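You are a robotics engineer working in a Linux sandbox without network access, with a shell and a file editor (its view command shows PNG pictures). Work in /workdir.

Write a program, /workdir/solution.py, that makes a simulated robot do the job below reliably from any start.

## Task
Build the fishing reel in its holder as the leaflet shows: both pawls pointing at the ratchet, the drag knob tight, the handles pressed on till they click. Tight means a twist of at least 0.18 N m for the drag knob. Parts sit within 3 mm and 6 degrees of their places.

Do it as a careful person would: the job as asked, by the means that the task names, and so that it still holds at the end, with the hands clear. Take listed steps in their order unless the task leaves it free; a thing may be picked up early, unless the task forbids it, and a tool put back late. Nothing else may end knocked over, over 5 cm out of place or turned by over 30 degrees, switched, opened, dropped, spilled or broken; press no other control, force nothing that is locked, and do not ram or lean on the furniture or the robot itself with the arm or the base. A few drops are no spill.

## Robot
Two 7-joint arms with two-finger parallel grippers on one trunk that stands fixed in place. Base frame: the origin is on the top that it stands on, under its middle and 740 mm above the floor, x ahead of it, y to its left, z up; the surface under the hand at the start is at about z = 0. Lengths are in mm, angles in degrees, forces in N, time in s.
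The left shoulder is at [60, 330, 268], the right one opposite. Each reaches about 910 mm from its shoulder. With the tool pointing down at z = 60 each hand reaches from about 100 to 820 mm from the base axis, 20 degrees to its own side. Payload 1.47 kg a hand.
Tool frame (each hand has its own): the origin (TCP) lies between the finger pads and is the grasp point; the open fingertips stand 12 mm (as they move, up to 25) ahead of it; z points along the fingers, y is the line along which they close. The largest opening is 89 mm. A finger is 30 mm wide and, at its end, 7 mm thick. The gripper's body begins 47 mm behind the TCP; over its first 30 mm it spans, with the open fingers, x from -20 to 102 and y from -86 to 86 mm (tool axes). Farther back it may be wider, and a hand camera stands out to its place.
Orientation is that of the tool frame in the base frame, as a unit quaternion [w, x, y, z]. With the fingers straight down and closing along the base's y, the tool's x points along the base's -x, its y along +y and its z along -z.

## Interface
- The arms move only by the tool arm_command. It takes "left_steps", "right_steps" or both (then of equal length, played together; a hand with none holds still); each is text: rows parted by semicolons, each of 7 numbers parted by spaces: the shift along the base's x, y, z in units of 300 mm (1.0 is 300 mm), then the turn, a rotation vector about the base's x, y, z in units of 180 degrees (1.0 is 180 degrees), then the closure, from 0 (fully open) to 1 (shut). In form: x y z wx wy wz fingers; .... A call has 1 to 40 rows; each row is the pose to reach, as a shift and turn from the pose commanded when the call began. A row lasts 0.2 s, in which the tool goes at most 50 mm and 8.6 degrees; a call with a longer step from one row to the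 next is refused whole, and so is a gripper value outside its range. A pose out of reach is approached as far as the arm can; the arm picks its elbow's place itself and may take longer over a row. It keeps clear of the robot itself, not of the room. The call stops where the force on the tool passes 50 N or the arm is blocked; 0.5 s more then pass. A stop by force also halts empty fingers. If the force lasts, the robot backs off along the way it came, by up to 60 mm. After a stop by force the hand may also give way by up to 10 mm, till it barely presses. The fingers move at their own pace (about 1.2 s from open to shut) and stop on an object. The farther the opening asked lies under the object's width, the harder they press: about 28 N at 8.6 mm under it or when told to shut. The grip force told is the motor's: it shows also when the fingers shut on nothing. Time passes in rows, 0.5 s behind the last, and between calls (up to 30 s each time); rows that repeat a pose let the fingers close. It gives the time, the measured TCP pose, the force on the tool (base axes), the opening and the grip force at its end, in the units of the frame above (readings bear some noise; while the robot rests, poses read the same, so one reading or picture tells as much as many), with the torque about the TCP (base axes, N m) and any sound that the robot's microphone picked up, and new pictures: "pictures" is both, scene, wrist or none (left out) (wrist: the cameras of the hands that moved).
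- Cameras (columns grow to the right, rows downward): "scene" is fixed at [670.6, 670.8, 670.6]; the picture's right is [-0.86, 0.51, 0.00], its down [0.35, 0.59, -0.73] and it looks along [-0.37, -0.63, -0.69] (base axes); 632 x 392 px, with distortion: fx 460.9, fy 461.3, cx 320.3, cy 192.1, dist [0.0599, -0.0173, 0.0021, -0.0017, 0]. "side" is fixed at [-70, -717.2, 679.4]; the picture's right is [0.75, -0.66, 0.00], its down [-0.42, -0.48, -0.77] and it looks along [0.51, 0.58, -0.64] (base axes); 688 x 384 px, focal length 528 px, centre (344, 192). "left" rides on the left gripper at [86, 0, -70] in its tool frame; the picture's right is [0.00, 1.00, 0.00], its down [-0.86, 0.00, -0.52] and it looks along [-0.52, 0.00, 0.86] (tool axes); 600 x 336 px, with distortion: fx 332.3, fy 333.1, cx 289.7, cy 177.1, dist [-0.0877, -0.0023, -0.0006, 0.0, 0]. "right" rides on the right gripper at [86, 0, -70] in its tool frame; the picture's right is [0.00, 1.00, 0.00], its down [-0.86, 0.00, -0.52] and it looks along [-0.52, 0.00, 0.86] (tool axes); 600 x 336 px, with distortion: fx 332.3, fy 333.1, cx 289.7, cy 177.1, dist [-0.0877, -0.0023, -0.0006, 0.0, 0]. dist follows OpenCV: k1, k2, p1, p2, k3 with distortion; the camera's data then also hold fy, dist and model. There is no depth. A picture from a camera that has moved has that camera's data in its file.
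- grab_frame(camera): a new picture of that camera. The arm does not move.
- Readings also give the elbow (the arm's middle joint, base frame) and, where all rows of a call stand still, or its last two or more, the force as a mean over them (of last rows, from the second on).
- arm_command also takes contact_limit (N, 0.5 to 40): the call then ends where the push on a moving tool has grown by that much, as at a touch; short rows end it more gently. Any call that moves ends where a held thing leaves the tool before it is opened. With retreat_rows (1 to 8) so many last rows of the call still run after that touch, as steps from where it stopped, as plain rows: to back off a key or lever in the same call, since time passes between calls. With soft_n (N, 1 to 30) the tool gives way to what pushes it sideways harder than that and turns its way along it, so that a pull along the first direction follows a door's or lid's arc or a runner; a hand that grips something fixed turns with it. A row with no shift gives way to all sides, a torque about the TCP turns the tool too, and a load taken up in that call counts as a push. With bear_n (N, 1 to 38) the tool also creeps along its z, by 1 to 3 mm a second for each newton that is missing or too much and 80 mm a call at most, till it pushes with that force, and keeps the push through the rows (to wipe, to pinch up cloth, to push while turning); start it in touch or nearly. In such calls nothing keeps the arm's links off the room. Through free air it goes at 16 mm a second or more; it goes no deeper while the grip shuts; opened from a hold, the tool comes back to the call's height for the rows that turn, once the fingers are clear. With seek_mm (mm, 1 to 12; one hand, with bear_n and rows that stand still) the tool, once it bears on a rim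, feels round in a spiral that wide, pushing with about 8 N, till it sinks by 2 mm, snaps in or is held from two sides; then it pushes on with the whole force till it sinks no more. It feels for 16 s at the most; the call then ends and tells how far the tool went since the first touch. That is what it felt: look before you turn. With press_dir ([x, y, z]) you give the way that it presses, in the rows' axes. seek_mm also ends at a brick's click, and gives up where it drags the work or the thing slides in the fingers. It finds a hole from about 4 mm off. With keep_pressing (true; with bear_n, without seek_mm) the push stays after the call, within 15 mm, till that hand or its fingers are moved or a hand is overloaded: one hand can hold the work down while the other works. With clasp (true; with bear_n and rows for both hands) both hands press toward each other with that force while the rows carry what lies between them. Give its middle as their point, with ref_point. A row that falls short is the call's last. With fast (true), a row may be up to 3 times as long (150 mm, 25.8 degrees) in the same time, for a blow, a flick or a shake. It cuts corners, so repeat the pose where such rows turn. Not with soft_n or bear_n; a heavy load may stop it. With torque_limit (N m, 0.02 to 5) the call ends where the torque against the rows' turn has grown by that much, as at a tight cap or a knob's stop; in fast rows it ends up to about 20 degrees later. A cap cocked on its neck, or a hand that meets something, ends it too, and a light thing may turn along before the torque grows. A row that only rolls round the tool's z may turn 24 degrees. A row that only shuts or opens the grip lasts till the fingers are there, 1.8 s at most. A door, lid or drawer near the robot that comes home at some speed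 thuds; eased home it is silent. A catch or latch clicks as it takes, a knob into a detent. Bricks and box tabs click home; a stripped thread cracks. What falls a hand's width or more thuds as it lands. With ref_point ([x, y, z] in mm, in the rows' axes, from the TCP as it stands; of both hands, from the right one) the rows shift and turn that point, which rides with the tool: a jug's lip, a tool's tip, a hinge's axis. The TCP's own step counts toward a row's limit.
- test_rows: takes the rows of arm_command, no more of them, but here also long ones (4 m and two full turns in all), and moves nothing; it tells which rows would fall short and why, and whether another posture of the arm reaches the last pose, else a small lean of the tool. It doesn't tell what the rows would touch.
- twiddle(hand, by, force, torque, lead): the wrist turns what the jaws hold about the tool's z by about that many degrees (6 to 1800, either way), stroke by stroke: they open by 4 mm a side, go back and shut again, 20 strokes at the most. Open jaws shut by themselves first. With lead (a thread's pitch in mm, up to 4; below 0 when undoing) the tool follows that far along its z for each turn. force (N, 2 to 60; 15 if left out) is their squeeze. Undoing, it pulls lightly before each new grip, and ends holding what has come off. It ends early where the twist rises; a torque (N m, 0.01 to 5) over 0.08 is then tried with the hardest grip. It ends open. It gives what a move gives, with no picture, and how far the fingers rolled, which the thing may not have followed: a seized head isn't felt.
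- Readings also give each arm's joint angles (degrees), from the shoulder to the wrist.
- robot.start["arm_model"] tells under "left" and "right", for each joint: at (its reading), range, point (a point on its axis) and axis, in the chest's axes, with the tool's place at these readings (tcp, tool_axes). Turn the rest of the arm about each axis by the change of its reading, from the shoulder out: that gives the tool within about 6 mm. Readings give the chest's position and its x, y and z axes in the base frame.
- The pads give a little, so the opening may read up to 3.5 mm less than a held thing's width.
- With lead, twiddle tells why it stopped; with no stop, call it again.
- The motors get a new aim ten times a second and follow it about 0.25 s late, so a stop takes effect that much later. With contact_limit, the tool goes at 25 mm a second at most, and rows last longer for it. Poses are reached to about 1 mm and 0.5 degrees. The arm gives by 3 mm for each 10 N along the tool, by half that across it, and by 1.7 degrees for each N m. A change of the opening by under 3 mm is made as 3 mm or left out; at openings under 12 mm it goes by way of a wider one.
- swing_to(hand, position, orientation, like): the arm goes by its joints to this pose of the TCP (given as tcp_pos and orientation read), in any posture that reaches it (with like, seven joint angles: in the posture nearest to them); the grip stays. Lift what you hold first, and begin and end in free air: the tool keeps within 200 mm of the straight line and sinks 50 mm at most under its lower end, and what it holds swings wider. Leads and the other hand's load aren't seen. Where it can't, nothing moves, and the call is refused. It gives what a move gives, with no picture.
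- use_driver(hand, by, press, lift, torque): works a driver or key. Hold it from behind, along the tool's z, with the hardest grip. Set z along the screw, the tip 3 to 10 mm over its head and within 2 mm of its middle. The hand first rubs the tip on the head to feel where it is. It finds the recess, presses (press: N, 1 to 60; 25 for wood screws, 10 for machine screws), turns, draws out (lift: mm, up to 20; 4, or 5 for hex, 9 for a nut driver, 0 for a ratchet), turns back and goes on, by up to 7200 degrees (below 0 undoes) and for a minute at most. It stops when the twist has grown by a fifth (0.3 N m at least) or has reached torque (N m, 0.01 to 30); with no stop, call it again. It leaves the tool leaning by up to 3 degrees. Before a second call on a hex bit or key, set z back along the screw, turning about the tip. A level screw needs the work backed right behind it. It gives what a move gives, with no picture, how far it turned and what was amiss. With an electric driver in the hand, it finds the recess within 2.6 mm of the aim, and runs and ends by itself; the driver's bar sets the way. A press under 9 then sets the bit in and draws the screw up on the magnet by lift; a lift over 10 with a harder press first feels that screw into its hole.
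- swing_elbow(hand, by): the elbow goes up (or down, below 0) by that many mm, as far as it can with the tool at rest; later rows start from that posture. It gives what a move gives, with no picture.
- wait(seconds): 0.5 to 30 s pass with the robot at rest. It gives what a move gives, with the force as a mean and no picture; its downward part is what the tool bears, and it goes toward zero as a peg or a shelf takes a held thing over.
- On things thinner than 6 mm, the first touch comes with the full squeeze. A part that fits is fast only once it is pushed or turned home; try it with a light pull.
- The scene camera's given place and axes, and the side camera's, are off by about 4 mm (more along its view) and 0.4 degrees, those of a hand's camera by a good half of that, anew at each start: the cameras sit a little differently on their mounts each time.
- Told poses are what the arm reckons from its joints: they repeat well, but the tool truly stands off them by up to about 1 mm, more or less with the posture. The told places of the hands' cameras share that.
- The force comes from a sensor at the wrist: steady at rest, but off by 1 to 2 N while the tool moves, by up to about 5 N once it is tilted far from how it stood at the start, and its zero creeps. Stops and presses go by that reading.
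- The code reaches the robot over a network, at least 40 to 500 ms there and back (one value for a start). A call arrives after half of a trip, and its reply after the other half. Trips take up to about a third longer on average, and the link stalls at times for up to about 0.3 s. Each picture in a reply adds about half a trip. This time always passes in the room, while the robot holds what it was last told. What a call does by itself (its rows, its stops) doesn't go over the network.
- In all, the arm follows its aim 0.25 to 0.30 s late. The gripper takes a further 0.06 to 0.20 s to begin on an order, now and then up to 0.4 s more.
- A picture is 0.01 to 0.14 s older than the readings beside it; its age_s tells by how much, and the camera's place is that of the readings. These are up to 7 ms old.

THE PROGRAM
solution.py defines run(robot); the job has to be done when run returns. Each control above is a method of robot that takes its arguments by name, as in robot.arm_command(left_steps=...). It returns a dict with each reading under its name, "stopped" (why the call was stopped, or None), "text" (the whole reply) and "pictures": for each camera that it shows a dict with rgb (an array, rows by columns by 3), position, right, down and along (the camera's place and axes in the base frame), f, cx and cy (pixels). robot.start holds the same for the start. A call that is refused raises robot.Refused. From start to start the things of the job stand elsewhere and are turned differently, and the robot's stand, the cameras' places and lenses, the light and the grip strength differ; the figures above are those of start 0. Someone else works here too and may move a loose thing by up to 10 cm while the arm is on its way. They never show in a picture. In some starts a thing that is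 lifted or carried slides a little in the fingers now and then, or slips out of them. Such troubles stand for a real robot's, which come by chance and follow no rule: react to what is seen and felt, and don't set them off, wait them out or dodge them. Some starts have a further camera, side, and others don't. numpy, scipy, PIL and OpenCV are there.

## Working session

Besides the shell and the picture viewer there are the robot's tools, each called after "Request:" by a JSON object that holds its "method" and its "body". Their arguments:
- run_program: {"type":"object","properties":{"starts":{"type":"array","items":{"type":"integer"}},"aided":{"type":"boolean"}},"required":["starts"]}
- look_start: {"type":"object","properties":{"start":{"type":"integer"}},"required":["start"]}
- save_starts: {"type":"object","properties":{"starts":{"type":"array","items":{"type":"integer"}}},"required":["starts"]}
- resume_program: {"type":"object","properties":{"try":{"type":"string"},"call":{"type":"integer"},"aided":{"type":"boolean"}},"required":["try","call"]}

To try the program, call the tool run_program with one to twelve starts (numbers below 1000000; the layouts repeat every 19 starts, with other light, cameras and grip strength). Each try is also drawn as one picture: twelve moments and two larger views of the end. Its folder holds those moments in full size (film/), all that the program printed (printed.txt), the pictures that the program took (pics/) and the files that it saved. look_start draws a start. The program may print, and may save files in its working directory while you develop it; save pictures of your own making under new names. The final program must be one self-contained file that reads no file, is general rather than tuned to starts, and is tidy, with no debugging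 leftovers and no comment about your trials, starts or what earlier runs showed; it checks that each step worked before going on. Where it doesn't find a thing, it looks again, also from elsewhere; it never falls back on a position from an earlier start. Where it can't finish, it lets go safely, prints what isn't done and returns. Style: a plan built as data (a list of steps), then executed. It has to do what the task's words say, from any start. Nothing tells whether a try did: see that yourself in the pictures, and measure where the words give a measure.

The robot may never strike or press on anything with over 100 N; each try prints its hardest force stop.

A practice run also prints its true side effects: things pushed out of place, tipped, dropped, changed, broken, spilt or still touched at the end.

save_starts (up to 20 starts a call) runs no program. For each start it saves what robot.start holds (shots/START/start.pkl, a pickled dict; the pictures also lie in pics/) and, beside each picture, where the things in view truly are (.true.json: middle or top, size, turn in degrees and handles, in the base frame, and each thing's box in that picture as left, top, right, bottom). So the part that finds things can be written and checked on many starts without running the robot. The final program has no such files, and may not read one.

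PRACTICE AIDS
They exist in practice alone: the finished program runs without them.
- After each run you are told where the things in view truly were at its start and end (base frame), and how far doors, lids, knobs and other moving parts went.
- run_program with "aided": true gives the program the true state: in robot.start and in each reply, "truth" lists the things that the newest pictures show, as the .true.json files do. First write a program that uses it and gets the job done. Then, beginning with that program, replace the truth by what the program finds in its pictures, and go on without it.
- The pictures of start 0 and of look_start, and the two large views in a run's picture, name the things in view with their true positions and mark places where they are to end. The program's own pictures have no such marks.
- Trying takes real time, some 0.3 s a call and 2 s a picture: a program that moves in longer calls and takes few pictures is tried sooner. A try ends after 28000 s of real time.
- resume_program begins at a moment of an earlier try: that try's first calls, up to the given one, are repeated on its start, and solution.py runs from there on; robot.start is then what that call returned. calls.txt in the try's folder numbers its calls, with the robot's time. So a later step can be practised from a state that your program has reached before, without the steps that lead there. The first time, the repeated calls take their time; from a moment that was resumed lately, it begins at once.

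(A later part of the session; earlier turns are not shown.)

View /tmp/m.png

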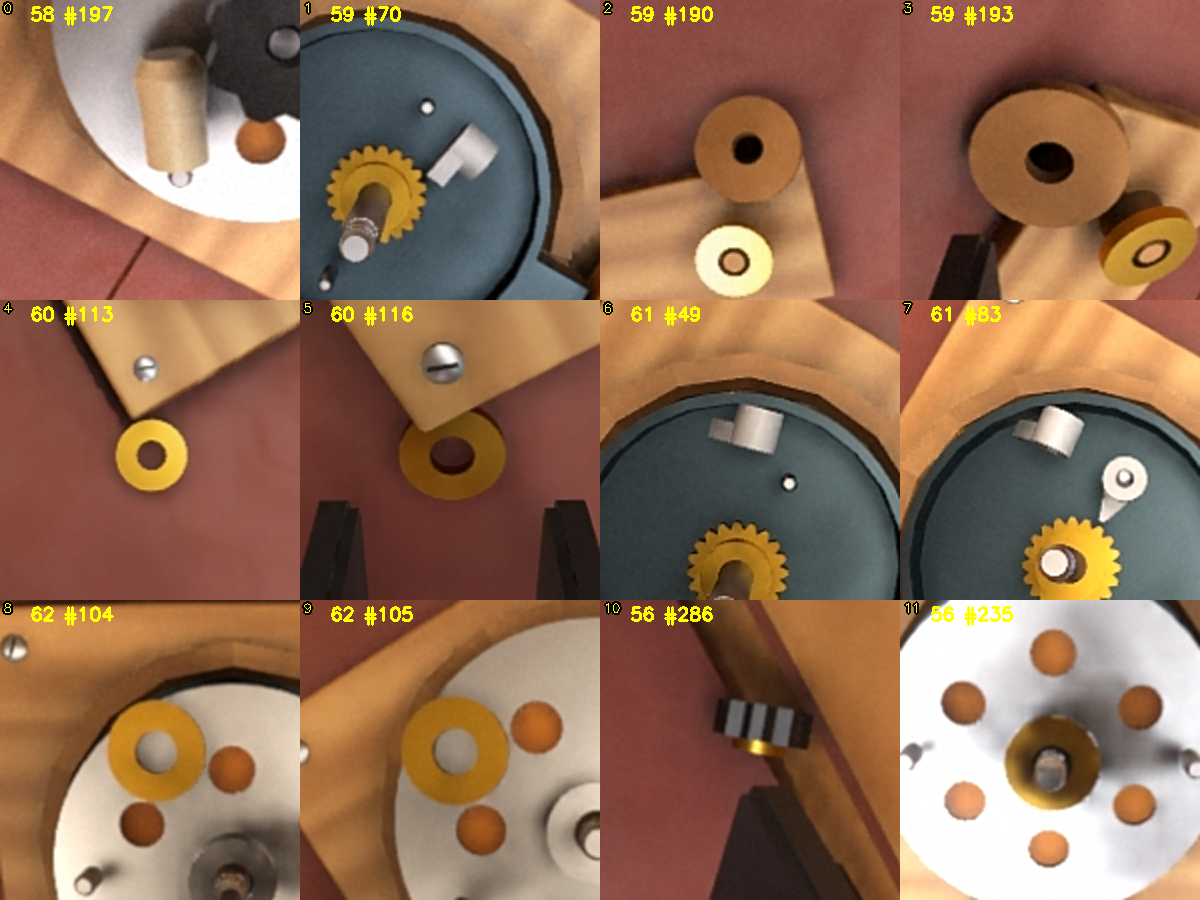

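```bash
cd /workdir && ls && wc -l src/* && cat dev/build.sh && cat src/a_base.py src/b_shapes.py
```

```text
__pycache__
dev
pics
runs
shots
solution.py
src
src_020
src_022
src_023
start0
   91 src/a_base.py
  276 src/b_shapes.py
  103 src/c_kin.py
  372 src/d_vision.py
  281 src/e_arm.py
  390 src/f_job.py
  296 src/g_plan.py
   44 src/z_dev.py
 1853 total
#!/bin/bash
cd /workdir
if [ "$1" = final ]; then cat src/[a-y]_*.py | grep -v '^ *note(' > solution.py; else cat src/[a-z]_*.py > solution.py; fi
if [ "$1" = stress ]; then cat dev/stress.py >> solution.py; echo "$2" >> solution.py; fi
python3 -m py_compile solution.py && wc -l solution.py
"""Builds the fishing reel in its holder, as the leaflet shows.

Units are mm, degrees, N and N m. Poses are 4 x 4 matrices in the base frame.
The job is the list PLAN at the end of this file; run() works through it.
"""
from copy import copy
from dataclasses import dataclass

import cv2
import numpy as np
from scipy.ndimage import gaussian_filter1d
from scipy.sparse.csgraph import dijkstra
from scipy.spatial.transform import Rotation

inv = np.linalg.inv
norm = np.linalg.norm


class Trouble(Exception):
    """Something did not go as it should; the step at hand may be tried again."""


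class NoWay(Trouble):
    """An arm cannot get to where it was to go."""


# ---------------------------------------------------------------- poses

def shift(x=0.0, y=0.0, z=0.0):
    T = np.eye(4)
    T[:3, 3] = x, y, z
    return T


def turn(x=0.0, y=0.0, z=0.0):
    """The turn by a rotation vector."""
    T = np.eye(4)
    T[:3, :3] = Rotation.from_rotvec([x, y, z], degrees=True).as_matrix()
    return T


def flat(x, y, z=0.0, yaw=0.0):
    return shift(x, y, z) @ turn(z=yaw)


def nudge(step):
    """The pose for three shifts followed by a rotation vector."""
    return shift(*step[:3]) @ turn(*step[3:])


def pointing(point, head, lean=0.0):
    """The tool at a point, fingers down, with its camera toward the heading.

    A positive lean tips the wrist over to the camera's side.
    """
    return flat(*point, head) @ turn(y=lean) @ turn(x=180)


def apply(T, points):
    return np.asarray(points, float) @ T[:3, :3].T + T[:3, 3]


def rotvec(T):
    return Rotation.from_matrix(T[..., :3, :3]).as_rotvec(degrees=True)


def yaw_of(T):
    return np.degrees(np.arctan2(T[1, 0], T[0, 0]))


def heading_of(tool):
    return np.degrees(np.arctan2(tool[0, 1], -tool[1, 1]))


def tilt_of(T):
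    return np.degrees(np.arccos(np.clip(T[2, 2], -1, 1)))


def unit(vectors):
    return vectors / (norm(vectors, axis=-1, keepdims=True) + 1e-9)


def wrap(angle, period=360):
    return (angle + period / 2) % period - period / 2


def polar(radius, angle):
    angle = np.radians(angle)
    return np.stack([radius * np.cos(angle), radius * np.sin(angle)], -1)


# ---------------------------------------------------------------- shapes

def circle(x, y, radius, z):
    """Points along a level circle and the tangents there."""
    count = int(np.clip(4 * radius, 12, 96))
    angles = (np.arange(count) + 0.5) * 360 / count
    return (np.c_[polar(radius, angles) + (x, y), np.full(count, z)],
            np.c_[polar(1, angles + 90), np.zeros(count)])


def segment(start, end):
    """Points along a straight edge and the tangents there."""
    span = np.subtract(end, start)
    count = int(np.clip(norm(span) / 1.5, 1, 24))
    steps = (np.arange(count)[:, None] + 0.5) / count
    return start + steps * span, np.tile(span / norm(span), (count, 1))


def rectangle(x0, x1, y0, y1):
    return [(x0, y0), (x1, y0), (x1, y1), (x0, y1)]


class Turned:
    """A solid of revolution about an upright axis; its profile is (radius, height) from the bottom up."""

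    def __init__(self, profile, at=(0, 0), bore=0.0, smooth=()):
        self.radii, self.heights = np.array(profile, float).T
        self.at, self.bore = np.array(at, float), bore
        self.low, self.high = self.heights[0], self.heights[-1]
        self.rings = [circle(*at, *point) for i, point in enumerate(profile) if i not in smooth]
        if bore:
            self.rings += [circle(*at, bore, self.low), circle(*at, bore, self.high)]

    def edges(self, eye):
        """The rims, and the flanks as they stand out for an eye at that place."""
        edges = list(self.rings)
        away = eye[:2] - self.at
        toward = np.degrees(np.arctan2(away[1], away[0]))
        for r0, r1, z0, z1 in zip(self.radii, self.radii[1:], self.heights, self.heights[1:]):
            if z1 - z0 >= 2:
                cosine = (r0 + (r1 - r0) / (z1 - z0) * (eye[2] - z0)) / max(norm(away), 1e-6)
                if abs(cosine) < 1:
                    for angle in toward + np.array([-1, 1]) * np.degrees(np.arccos(cosine)):
                        edges.append(segment(np.r_[self.at + polar(r0, angle), z0],
                                             np.r_[self.at + polar(r1, angle), z1]))
        return edges

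    def holds(self, points):
        """Which points lie inside, by a little."""
        out = np.hypot(points[:, 0] - self.at[0], points[:, 1] - self.at[1])
        z = points[:, 2]
        return ((z > self.low + 0.2) & (z < self.high - 0.2) & (out > (self.bore + 0.25 if self.bore else -1))
                & (out < np.interp(z, self.heights, self.radii) - 0.25))

    def gap(self, points):
        out = norm(points[..., :2] - self.at, axis=-1)
        out = np.maximum(out - self.radii.max(), self.bore - out)
        return box_gap(out, np.maximum(points[..., 2] - self.high, self.low - points[..., 2]))

    def slabs(self):
        """Clouds of points whose convex hulls make up the solid."""
        rings = [np.c_[self.at + polar(r, np.arange(0, 360, 15)), np.full(24, z)]
                 for r, z in zip(self.radii, self.heights)]
        return [np.vstack(pair) for pair in zip(rings, rings[1:])]


class Prism:
    """An upright prism over any outline."""

    def __init__(self, outline, low, high):
        self.outline, self.low, self.high = np.array(outline, float), low, high
        self.corner = self.outline.min(0)
        self.size = self.outline.max(0) - self.corner
        self.sides = list(zip(self.outline, np.roll(self.outline, -1, 0)))
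        self.rims = [segment(np.r_[a, z], np.r_[b, z]) for a, b in self.sides for z in (low, high)]
        plan = np.zeros((np.ceil(self.size * 8).astype(int) + 1)[::-1], np.uint8)
        cv2.fillPoly(plan, [np.round((self.outline - self.corner) * 8).astype(np.int32)], 1)
        self.plan = cv2.erode(plan, np.ones((5, 5)), borderValue=0) > 0

    def edges(self, eye):
        return self.rims

    def holds(self, points):
        cells = (points[:, :2] - self.corner) * 8
        inside = ((points[:, 2] > self.low + 0.2) & (points[:, 2] < self.high - 0.2)
                  & (cells > 0).all(1) & (cells < self.size * 8).all(1))
        column, row = np.round(cells[inside]).astype(int).T
        inside[inside] = self.plan[row, column]
        return inside

    def gap(self, points):
        out = np.abs(points[..., :2] - self.corner - self.size / 2) - self.size / 2
        return box_gap(box_gap(out[..., 0], out[..., 1]),
                       np.maximum(points[..., 2] - self.high, self.low - points[..., 2]))

    def slabs(self):
        return [np.array([(*point, z) for point in self.outline for z in (self.low, self.high)])]


def box_gap(a, b):
    return np.hypot(np.maximum(a, 0), np.maximum(b, 0)) + np.minimum(np.maximum(a, b), 0)


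class Shape:
    """Solids, circles (x, y, radius, z) that are marked on them, and plainer solids to keep clear of."""

    def __init__(self, *solids, marks=(), bulk=()):
        self.solids = solids
        self.bulk = bulk or solids
        self.marks = [circle(*mark) for mark in marks]
        self.slabs = [slab for solid in solids for slab in solid.slabs()]
        self.cloud = np.vstack(self.slabs)
        self.height = self.cloud[:, 2].max()
        self.radius = norm(self.cloud[:, :2], axis=1).max()
        self.middle = np.array([0, 0, self.height / 2])

    def edges(self, eye):
        edges = self.marks + [edge for solid in self.solids for edge in solid.edges(eye)]
        return np.vstack([edge[0] for edge in edges]), np.vstack([edge[1] for edge in edges])

    def holds(self, points):
        inside = (points[:, 2] < self.height) & (np.abs(points[:, :2]).max(1) < self.radius) & (points[:, 2] > 0)
        near = points[inside]
        inside[inside] = np.any([solid.holds(near) for solid in self.solids], 0)
        return inside

    def gap(self, points):
        return np.min([solid.gap(points) for solid in self.bulk], 0)

    def resting(self, pose):
        """The pose, shifted till the shape touches the table with its middle over the origin."""
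        return shift(*-apply(pose, self.middle)[:2], -apply(pose, self.cloud)[:, 2].min()) @ pose


def star(radii, lobes):
    return polar(np.tile(radii, lobes), np.linspace(0, 360, lobes * len(radii), endpoint=False))


def arc(inner, outer):
    """The outline of the holder's ring, which is open toward -x."""
    angles = np.linspace(-169, 169, 17)
    return np.vstack([polar(outer, angles), polar(inner, angles[::-1])])


@dataclass(frozen=True)
class Lie:
    """A way in which a part comes to rest other than upright, and how it is turned on from there."""
    tilt: float
    width: float                        # between the fingers
    reach: float                        # the height on its axis up to which the fingertips reach
    then: float                         # the tilt at which it is let go
    spin: float = 0.0                   # its turn about its own axis
    head: float = 0.0                   # the hand's heading from that axis, to take it from above


@dataclass(frozen=True, eq=False)
class Kind:
    """A sort of thing: how it looks, how it is gripped when it stands upright, and how else it can lie."""
    name: str
    shape: Shape
    period: float = 0                   # it looks the same after this turn; 0 if it is round
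    tone: str = ""                      # yellow, dark or pale
    floor: float = 0.0                  # the height of a level face that a part can fall on
    width: float = 0.0                  # between the fingers
    tips: float = 0.0                   # the fingertips' height over its bottom
    heads: range = range(0, 360, 15)    # the hand's headings on it
    round_from: float = 0.0             # the height from which any heading would do
    lies: tuple = ()

    def yaws(self, step):
        """Turns about its axis at which it looks different."""
        return np.arange(0, self.period, min(step, self.period / 3)) if self.period else [0]

    def rests(self, upset):
        """Its poses at rest over the origin: a list of turns for upright and, if it may be upset, for each lie."""
        for tilt, spin in [(0, 0)] + [(lie.tilt, lie.spin) for lie in self.lies if upset]:
            pose = self.shape.resting(turn(y=tilt) @ turn(z=spin))
            yaws = range(0, 360, 15) if tilt % 180 else self.yaws(min(15, 400 / self.shape.radius))
            yield [turn(z=yaw) @ pose for yaw in yaws]


HOLDER = Kind("holder", Shape(
    Prism(rectangle(-94.35, 79.3, -84.35, 84.35), 0, 15),
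    Prism(arc(59.6, 66.8), 16, 24), Prism(arc(56.55, 60.6), 16, 20),
    marks=[(x, y, 4.3, 17.1) for x in (-81.75, 66.7) for y in (-71.75, 71.75)],
    bulk=[Prism(rectangle(-95, 80, -85, 85), 0, 17), Turned([(67, 16), (67, 24)], bore=55.5)]),
    period=360, floor=15)
LEAFLET = Kind("leaflet", Shape(
    *[Prism(rectangle(z / 2 - 96.5, 96.5, -210, 210), z, z + 33) for z in range(0, 264, 33)]), period=360)
BOARD = Kind("peg board", Shape(
    Prism(rectangle(-65, 65, -28, 28), 0, 10),
    *[Turned([(3.5, 10), (3.5, 24)], (x, 0)) for x in (-35, 35)]), period=180, floor=10)
STRANGER = Kind("thing not yet known", Shape(Turned([(20, 0), (20, 32)])))

FRAME = Kind("frame", Shape(
    Turned([(54.8, 0), (54.8, 15.8)], bore=51.4), Turned([(51.4, 0), (51.4, 4)]),
    Turned([(4.95, 4), (4.95, 62), (4.15, 62.5), (4.15, 71), (3.1, 72.8)], smooth=(2, 3)),
    *[Turned([(2.45, 4), (2.45, 16.2), (1.5, 17.7)], (x, 0), smooth=(1,)) for x in (-32.4, 32.4)],
    Prism(rectangle(-8, 8, -75.3, -55), 4, 14.6), Prism(rectangle(-31.2, 31.2, -79.5, -75.3), 9.2, 27)),
    period=360, floor=4, width=10, tips=35)
RATCHET = Kind("ratchet", Shape(
    Prism(star([14.2, 16.4], 22), 0, 6.5), Turned([(11, 6.5), (11, 13)], bore=5.3),
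    bulk=[Turned([(16, 0), (16, 6.5)]), Turned([(11, 6.5), (11, 13)])]),
    period=360 / 22, tone="yellow", width=22, tips=7.5, lies=(Lie(90, 32, 0, 25), Lie(180, 32, 7, 89)))
PAWL = Kind("pawl", Shape(
    Turned([(6.9, 0), (6.9, 12)], bore=2.75), Prism([(5, -4.7), (14.8, -0.9), (14.8, 0.9), (5, 4.7)], 0, 6)),
    period=360, tone="pale", width=14, tips=3, heads=range(0, 360, 180), round_from=7,
    lies=(Lie(90, 13, 7.6, 25, spin=66, head=90), Lie(90, 13, 7.6, 25, spin=-66, head=90), Lie(180, 14, 8, 110)))
CORK = Kind("cork washer", Shape(Turned([(17.85, 0), (17.85, 5)], bore=5.4)), tone="yellow", width=36, tips=-0.5)
SPOOL = Kind("spool", Shape(
    Turned([(51, 0), (51, 3)]), Turned([(36, 3), (36, 22)]), Turned([(51, 22), (51, 25)]),
    Turned([(12, 25), (12, 35)], bore=5.4),
    *[Turned([(2.9, 25), (2.9, 35), (1.9, 37)], (x, 0), smooth=(1,)) for x in (-40, 40)],
    marks=[(*polar(29, angle), 6.3, 25) for angle in range(30, 360, 60)]),
    period=180, floor=25, width=24, tips=26.5)
BRASS = Kind("brass washer", Shape(Turned([(12.87, 0), (12.87, 4)], bore=5.4)), tone="yellow", width=26, tips=-1)
KNOB = Kind("drag knob", Shape(
    Turned([(11, 0), (11, 4)], bore=4.2), Prism(star([13.3, 15.2, 16.0, 15.2], 8), 4, 16), marks=[(0, 0, 4.2, 16)]),
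    period=45, tone="dark", width=31, tips=5, heads=range(0, 360, 45), lies=(Lie(90, 31, 5, 25), Lie(180, 31, 12, 100)))
HANDLE = Kind("handle", Shape(
    Turned([(7.4, 0), (7.5, 14), (8.5, 22), (6, 26)], smooth=(1,)), marks=[(0, 0, 3, 0)]),
    tone="pale", width=17, tips=10, lies=(Lie(88, 17, 15, 0),))

SMALL = (RATCHET, PAWL, CORK, BRASS, KNOB, HANDLE)
ALIKE = {STRANGER: SMALL, FRAME: (FRAME, SPOOL), SPOOL: (FRAME, SPOOL), BOARD: (BOARD,)}     # what a glimpse may be
PEGS = [shift(x, 0, 20) for x in (-35, 35)]


@dataclass(eq=False)
class Thing:
    """One thing of a kind, at a pose."""
    kind: Kind
    pose: np.ndarray

    @property
    def shape(self):
        return self.kind.shape

    @property
    def middle(self):
        return apply(self.pose, self.shape.middle)

    @property
    def bottom(self):
        return apply(self.pose, self.shape.cloud)[:, 2].min()

    @property
    def lie(self):
        """How it lies, or None if it stands upright."""
        return next((lie for lie in self.kind.lies if abs(lie.tilt - tilt_of(self.pose)) < 45), None)

    @property
    def lean(self):
        """By how much it is tilted more than it would be on something level."""
        return tilt_of(self.pose) - (self.lie.tilt if self.lie else 0)

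    @property
    def at_rest(self):
        """Its pose over the origin, if it lay the same way on the table."""
        axis = np.cross(self.pose[:3, 2], (0, 0, 1))
        return self.shape.resting(turn(*self.lean * unit(axis)) @ self.pose)

    @property
    def width(self):
        return (self.lie or self.kind).width

    def level(self):
        """Takes out a lean that is too slight to be real, and a slight height over the table."""
        if abs(self.lean) < 4:
            rest = self.at_rest
            self.pose = shift(*self.middle[:2], (self.middle - apply(rest, self.shape.middle))[2] * (self.bottom > 3)) @ rest

    def gap(self, points):
        return self.shape.gap(apply(inv(self.pose), points))
```

```bash
cd /workdir && cat src/c_kin.py src/e_arm.py
```

```text
# ---------------------------------------------------------------- the robot's body

FULL_WIDTH = 88.9
WRIST = np.array([0, 0, -247])


def fingertip(width):
    """How far the fingertips stand ahead of the TCP at an opening."""
    return np.sqrt(55 ** 2 - (width / 2 - 9) ** 2) - 29.7


def hand_balls(width):
    """Balls (x, y, z, radius in the tool frame) that cover a hand."""
    tip, half = fingertip(width), width / 2
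    balls = [(-45, 0, -90, 18), (-45, 0, -112, 18), (94, 0, -83, 24), (62, 0, -112, 18)]
    for side in (-1, 1):
        balls += [(x, side * (half + 4), tip - up, 4) for x in (-11.5, -4, 4, 11.5) for up in (4, 11)]
        balls += [(x, side * (half + 7), tip - up, 7.5) for x in (-8, 8) for up in (22, 35, 48)]
        balls += [(0, side * (half + 16), -38, 13), (0, side * (half + 28), -58, 16),
                  (0, side * 14, -85, 38), (0, side * 10, -115, 38)]
    return np.array(balls, float)


class Chain:
    """The kinematics of one arm. All methods take stacks of postures."""

    def __init__(self, model, chest):
        self.at = np.array(model["at"], float)
        self.low, self.high = np.array(model["range"], float).T
        self.points = apply(chest, model["point"])
        self.axes = np.array(model["axis"]) @ chest[:3, :3].T
        self.axes /= norm(self.axes, axis=1, keepdims=True)
        self.twists = np.zeros((7, 4, 4))
        self.twists[:, :3, :3] = np.cross(np.eye(3), self.axes[:, None])
        self.twists[:, :3, 3] = np.cross(self.points, self.axes)
        self.tool = chest @ shift(*model["tcp"])
        self.tool[:3, :3] = chest[:3, :3] @ np.transpose(model["tool_axes"])
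        self.shoulder = self.points[0]
        self.sense = np.sign(self.axes[0, 2])

    def azimuth(self, point):
        return np.degrees(np.arctan2(point[1] - self.shoulder[1], point[0] - self.shoulder[0]))

    def forward(self, joints):
        """The tool's poses, and a point and the axis of each joint."""
        angles = np.radians(joints - self.at)[..., None, None]
        links = np.eye(4) + np.sin(angles) * self.twists + (1 - np.cos(angles)) * (self.twists @ self.twists)
        for i in range(1, 7):
            links[:, i] = links[:, i - 1] @ links[:, i]
        turns = links[..., :3, :3]
        points = (turns @ self.points[..., None])[..., 0] + links[..., :3, 3]
        return links[:, 6] @ self.tool, points, (turns @ self.axes[..., None])[..., 0]

    def solve(self, goals, seeds, margin=4):
        """Postures near the seeds that reach the goals, and which of them do."""
        joints = np.clip(seeds, self.low + margin, self.high - margin)
        for left in range(24, 0, -1):
            tools, points, axes = self.forward(joints)
            askew = np.degrees(np.cross(tools[:, :3, :3], goals[:, :3, :3], axis=1).sum(2)) / 2
            error = np.c_[goals[:, :3, 3] - tools[:, :3, 3], 3 * askew]
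            J = np.concatenate([np.radians(np.cross(axes, tools[:, None, :3, 3] - points)), 3 * axes], 2)
            pull = 0.3 * (seeds - joints) * (left > 8)
            free = np.ones_like(joints)
            for _ in range(2):
                K = J * free[..., None]
                rest = error - np.einsum("nij,ni->nj", K, pull)
                gain = np.linalg.solve(K.transpose(0, 2, 1) @ K + 0.05 * np.eye(6), rest[..., None])
                step = free * pull + (K @ gain)[..., 0]
                free = 1.0 - (((joints <= self.low + margin) & (step < 0))
                              | ((joints >= self.high - margin) & (step > 0)))
            step *= 25 / np.maximum(np.abs(step).max(1, keepdims=True), 25)
            joints = np.clip(joints + step, self.low + margin, self.high - margin)
        return joints, norm((goals - tools)[:, :3] * (100, 100, 100, 1), axis=(1, 2)) < 1.5

    def seeds(self, goal):
        """Postures to solve from: with the whole arm in one upright plane and, near the shoulder, the wrist turned over."""
        azimuth = self.azimuth(apply(goal, WRIST))
        swivel, roll = self.sense * azimuth, -self.sense * wrap(heading_of(goal) - azimuth)
        seeds = [(swivel, 0, 0, 130, 0, 50, roll)]
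        if norm(goal[:2, 3] - self.shoulder[:2]) < 260:
            seeds += [(swivel + 20 * side, 0, -15 * side, 140, 170 * side, -40, wrap(roll + 180)) for side in (-1, 1)]
        return np.array(seeds)

    def balls(self, joints, width, load=()):
        """Balls that cover the upper arm, forearm, wrist, hand and its load: centres and radii."""
        tools, points, axes = self.forward(joints)
        elbow, wrist = points[:, 3], points[:, 4]
        forearm = wrist + axes[:, 4] * np.sum((elbow - wrist) * axes[:, 4], 1, keepdims=True)
        neck = tools[:, :3, 3] + tools[:, :3, :3] @ WRIST
        centres = [points[:, 0] + t * (elbow - points[:, 0]) for t in np.linspace(0.2, 1, 5)]
        centres += [forearm + t * (wrist - forearm) for t in np.linspace(0, 1, 7)]
        centres += [neck + d * tools[:, :3, 2] for d in (0, 40, 80)]
        hand = np.vstack([hand_balls(width), np.reshape(load, (-1, 4))])
        in_room = hand[:, :3] @ tools[:, :3, :3].transpose(0, 2, 1) + tools[:, None, :3, 3]
        return np.concatenate([np.stack(centres, 1), in_room], 1), np.r_[[56] * 5, [48] * 7, [44] * 3, hand[:, 3]]


def oddness(joints):
    """How far postures are from the plain one or from that with the wrist turned over, and how near to end stops."""
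    _, _, upper, elbow, fore, _, roll = np.abs(joints).T
    return upper + np.minimum(fore, 200 - fore) + 2 * np.maximum(roll - 120, 0) + 6 * np.maximum(elbow - 163, 0)


# ---------------------------------------------------------------- the room and the arms

CARRY = 110     # height at which fingertips and loads pass over all that lies on the table
CAMERA = np.array([86.0, 0.0, -70.0])
SIGHT = np.array([-0.517, 0.0, 0.856])
TRUNK = Kind("trunk", Shape(Turned([(62, 0), (62, 120)]), Prism(rectangle(-200, 25, -28, 28), 120, 700)))
COLUMN = Kind("arm's column", Shape(Turned([(68, 0), (68, 15)]), Turned([(60, 15), (60, 340)])))
WALL = Kind("wall", Shape(Prism(rectangle(0, 20, -800, 800), 0, 900)))


class Room:
    """What is known to stand about. Things on the table are glimpsed at first, and loose once seen from close by."""

    def __init__(self):
        self.body = [Thing(TRUNK, np.eye(4))]
        self.furniture = []
        self.glimpsed = []
        self.loose = []
        self.reel = []
        self.expected = []          # the part that should be on the reel now, till a look shows whether it is
        self.chart = None
        self.dropped = {}           # for each kind of which a part has fallen, the places where one did
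        self.fallen = None          # a part that has left the hand and was not looked for yet

    @property
    def things(self):
        return self.body + self.furniture + self.glimpsed + self.loose + self.reel + self.expected

    def gap(self, centres, radii, skip=()):
        """The least gap between each set of balls and the things."""
        gaps = [thing.gap(centres) - radii for thing in self.things if thing not in skip]
        return np.min(gaps + [np.where(radii > 10, centres[..., 2] - radii, np.inf)], (0, 2))

    def note_fall(self, part):
        self.dropped.setdefault(part.kind, []).insert(0, part.middle * (1, 1, 0))

    def ledges(self, spot, step):
        """Points a step apart round a spot: on the table, and on the level faces of what stands there."""
        points = [spot * (1, 1, 0) + (x * step, y * step, 4) for x in range(-2, 3) for y in range(-2, 3)
                  if np.hypot(x, y) * step < 130]
        raised = [point + (0, 0, level) for point in points
                  for level in {20 * round((thing.pose[2, 3] + thing.kind.floor) / 20) for thing in self.things
                                if thing.kind.floor and thing.gap(np.r_[point[:2], thing.pose[2, 3]]) < 0.7 * step} if level]
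        return points + raised

    def free_spots(self, near, skip):
        """Places on the table with bare top all round, nearest first and well apart."""
        bare = cv2.distanceTransform(self.chart.bare, cv2.DIST_L2, 5)
        spots = np.array([(x, y, 0.0) for x in range(200, 560, 20) for y in range(-440, 441, 20)])
        column, row = self.chart.project(spots).astype(int).T
        room = np.minimum(bare[row, column] * self.chart.CELL, self.gap(spots[:, None], np.zeros(1), [skip]))
        needed = np.clip(np.sort(room)[-12] - skip.shape.radius, 8, 35) + skip.shape.radius
        chosen = []
        for spot in sorted(spots[room >= needed], key=lambda spot: norm(spot - near)):
            if all(norm(spot - other) > 70 for other in chosen):
                chosen.append(spot)
        return chosen[:6]


class Arm:
    """One arm with its gripper and camera."""

    def __init__(self, robot, side, readings, room):
        self.robot, self.side, self.readings, self.room = robot, side, readings, room
        chest = shift(*readings["chest position"])
        chest[:3, :3] = np.transpose(readings["chest axes"])
        self.chain = Chain(readings["arm_model"][side], chest)
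        self.outward = np.sign(self.chain.shoulder[1])
        self.column = Thing(COLUMN, shift(*self.chain.shoulder[:2]))
        self.home = pointing((150, 570 * self.outward, 330), 0)
        self.parked = self.chain.solve(self.home[None], self.chain.seeds(self.home)[:1])[0][0]
        self.other = None
        self.offset = np.zeros(3)       # from the TCP as it reads to where the camera's told place puts it
        self.aim = self.tool
        self.opening = FULL_WIDTH
        self.camera = inv(self.tool) @ camera_pose(readings["pictures"][side])
        self.mount = np.eye(4)
        self.load = None
        self.in_hand = None
        self.taken_as = None            # the load as it lay when it was picked up
        self.refused = []
        self.snapped = False
        room.body.append(self.column)

    def read(self, name):
        return np.array(self.readings[f"{self.side}_{name}"], float)

    @property
    def tool(self):
        T = shift(*self.read("tcp_pos") + self.offset)
        T[:3, :3] = Rotation.from_quat(np.roll(self.read("orientation"), -1)).as_matrix()
        return T

    def look(self):
        """A picture, taken once the arm has come to rest."""
        self.take_reply(self.robot.wait(seconds=0.5))
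        picture = self.robot.grab_frame(camera=self.side)["pictures"][self.side]
        view = View(picture, self.camera, self.mount, float(self.read("width")))
        change = 0.7 * (view.tool - self.tool)[:3, 3]
        self.offset += change
        self.aim = shift(*change) @ self.aim
        if self.load:
            self.load.pose = view.tool @ self.in_hand
        return view

    def take_reply(self, reply):
        """Notes the readings and returns why the call was stopped, if it was."""
        self.readings.update(reply)
        self.snapped |= "snap" in reply.get("heard", "")
        if reply["stopped"]:
            self.aim = self.tool
        if self.load:
            self.load.pose = self.tool @ self.in_hand
            if self.read("width") < self.taken_as.width - 5:
                self.room.fallen, self.load = self.load, None
                raise Trouble(f"the {self.room.fallen.kind.name} slipped out of the fingers")
        return reply["stopped"]

    def rows(self, way, spin, count, **options):
        """Shifts and turns the tool evenly, in so many rows; returns why it was stopped, if it was."""
        calls = int(np.ceil(count / 40))
        count = int(np.ceil(count / calls))
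        step = np.r_[way, spin] / calls
        text = "; ".join(" ".join(f"{value:.6f}" for value in (*step * (i + 1) / count / np.repeat([300, 180], 3),
                                                                 1 - self.opening / FULL_WIDTH)) for i in range(count))
        for _ in range(calls):
            reply = self.robot.arm_command(**{f"{self.side}_steps": text}, **options)
            self.aim = shift(*self.aim[:3, 3] + step[:3]) @ turn(*step[3:]) @ shift(*-self.aim[:3, 3]) @ self.aim
            if self.take_reply(reply):
                return reply["stopped"]
        return None

    def slide(self, pose, pace=15, **options):
        """Goes straight to a pose close by, at most pace mm a row; returns why it was stopped, if it was."""
        way, spin = pose[:3, 3] - self.aim[:3, 3], rotvec(pose @ inv(self.aim))
        return self.rows(way, spin, np.ceil(max(norm(way) / pace, norm(spin) / 6, 1)), **options)

    def grip(self, opening):
        self.opening = min(opening, FULL_WIDTH)
        self.rows(np.zeros(3), np.zeros(3), 1)

    def headroom(self, tool):
        """How far the tool has to rise from a pose till fingertips and load are at carrying height."""
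        points = [(x, 0, 25) for x in (-15, 15)]
        if self.load:
            points = np.vstack([points, apply(self.in_hand, self.load.shape.cloud)])
        return max(CARRY - apply(tool, points)[:, 2].min(), 0)

    def rise(self):
        """Goes straight up to carrying height."""
        if self.headroom(self.aim) > 3:
            self.slide(shift(z=self.headroom(self.aim)) @ self.aim)
            if self.headroom(self.tool) > 6:
                self.aim = self.tool
            if self.headroom(self.tool) > 40:
                raise NoWay("the hand was held back")

    def gap(self, joints, width, load=(), skip=()):
        """The least gap between the arm and the room or the other arm, which is given a wide berth, for each posture."""
        centres, radii = self.chain.balls(joints, width, load)
        others, sizes = self.other.chain.balls(self.other.parked[None], FULL_WIDTH)
        between = norm(centres[:, :, None] - others[:, :15], axis=3) - radii[:, None] - sizes[:15]
        return np.min([self.room.gap(centres[:, 5:], radii[5:], skip), between.min((1, 2)) - 90,
                       (self.other.column.gap(centres) - radii).min(1) - 60,
                       (self.column.gap(centres) - radii)[:, 12:15].min(1) - 42,
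                       self.room.gap(centres[:, :5], radii[:5], [self.column])], 0)

    def postures(self, tools, width, skip=()):
        """For each tool pose, the posture at carrying height over it, and a cost: inf if the way down is not clear."""
        seeds = [self.chain.seeds(tool) for tool in tools]
        owner = np.repeat(np.arange(len(tools)), list(map(len, seeds)))
        goals, joints = np.array(tools)[owner], np.vstack(seeds)
        rises = np.array([self.headroom(tool) for tool in tools])[owner]
        gaps = np.full(len(goals), 100.0)
        for _ in range(3):
            alive = np.flatnonzero(gaps > 0)
            if len(alive):
                joints[alive], reached = self.chain.solve(goals[alive], joints[alive])
                gaps[alive] = np.minimum(gaps[alive], np.where(reached, self.gap(joints[alive], width, skip=skip), -1))
                goals[:, 2, 3] += rises / 2
        costs = oddness(joints)
        costs = np.where((gaps > 0) & (costs < 170) & (np.abs(joints[:, 6]) < 165),
                         costs + 1500 / (np.abs(gaps) + 10), np.inf)
        for posture in self.refused:
            costs[np.abs(joints - posture).max(1) < 25] = np.inf
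        best = np.lexsort((costs, owner))[np.searchsorted(owner, np.arange(len(tools)))]
        return joints[best], costs[best]

    def route(self, goal):
        """Postures on a short, clear way to the goal, picked from some that are strewn about the direct one."""
        start = self.read("joint angles")
        load = np.zeros((0, 4))
        if self.load:
            load = np.insert(apply(self.in_hand, self.load.shape.cloud[::4]), 3, 4, axis=1)

        def gaps(joints):
            centres, radii = self.chain.balls(joints, self.opening, load)
            return np.minimum(self.gap(joints, self.opening, load), (centres[..., 2] - radii).min(1) - 70)

        random = np.random.default_rng(len(self.refused))
        stops = start + random.uniform(0, 1, (300, 1)) * (goal - start)
        stops += random.normal((0, -15, 0, -8, 0, 0, 0), (30, 20, 15, 15, 25, 20, 20), (300, 7))
        stops = np.clip(stops, self.chain.low + 15, np.minimum(self.chain.high - 15, 155))
        stops = np.vstack([start, goal, stops[gaps(stops) > 45][:80]])
        needed = min(gaps(stops[:2]).min() - 2, 15)
        lengths = norm(stops[:, None] - stops, axis=2) + 60
        for _ in range(150):
            distance, onward = dijkstra(lengths, indices=1, return_predecessors=True)
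            if distance[0] == np.inf:
                break
            path = [0]
            while path[-1] != 1:
                path.append(onward[path[-1]])
            blocked = [(a, b) for a, b in zip(path, path[1:]) if gaps(np.linspace(stops[a], stops[b], 30)).min() < needed]
            if not blocked:
                return stops[path[1:]]
            for a, b in blocked:
                lengths[a, b] = lengths[b, a] = np.inf
        note("no way", self.side, start, goal, needed)
        raise NoWay("there is no clear way for the arm")

    def swing(self, joints, pose=None, splits=4):
        """Goes by the joints to a posture: in two halves if the tool would swing wide or the robot finds no way."""
        start = self.read("joint angles")
        tools = self.chain.forward(np.linspace(start, joints, 9))[0]
        track = tools[:, :3, 3]
        wide = (norm(track - np.linspace(track[0], track[-1], 9), axis=1).max() > 170
                or track[:, 2].min() < track[[0, -1], 2].min() - 35)
        pose = tools[-1] if pose is None else pose
        reply = None
        if not (wide and splits):
            quaternion = np.roll(Rotation.from_matrix(pose[:3, :3]).as_quat(), 1)
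            try:
                reply = self.robot.swing_to(hand=self.side, position=(pose[:3, 3] - self.offset).tolist(),
                                            orientation=quaternion.tolist(), like=joints.tolist())
            except self.robot.Refused as refusal:
                note("refused", self.side, start, joints, refusal)
                if not splits:
                    raise NoWay(f"the arm cannot go there: {refusal}") from refusal
        if reply is None:
            self.swing((start + joints) / 2, None, splits - 1)
            self.swing(joints, pose, splits - 1)
            return
        self.aim = pose.copy()
        if self.take_reply(reply):
            raise NoWay(f"the arm was stopped on its way: {reply['stopped']}")
        note("went", self.side, joints.round(), (self.read("joint angles") - joints).round())

    def go(self, tool, joints=None):
        """Goes to a tool pose, or to carrying height over it, with the other arm out of the way."""
        if tool is not self.home:
            self.other.park()
        pose = shift(z=self.headroom(tool)) @ tool
        if joints is None:
            (joints,), (cost,) = self.postures([pose], self.opening)
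            if cost == np.inf:
                raise NoWay("a pose is out of the arm's reach")
        self.rise()
        try:
            for stop in self.route(joints)[:-1]:
                self.swing(stop)
            self.swing(joints, pose)
        except NoWay:
            self.refused.append(joints)
            raise

    @property
    def idle(self):
        return norm(self.aim[:3, 3] - self.home[:3, 3]) < 20

    def park(self):
        if not self.idle:
            self.go(self.home, self.parked)


def eyeing(point, distance, head, lean):
    """The tool's pose from which its camera has a point at that distance, a little above the picture's middle."""
    tool = pointing((0, 0, 0), head, lean)
    return shift(*point - apply(tool, CAMERA + distance * (SIGHT + (0.1, 0, 0.06)))) @ tool
```

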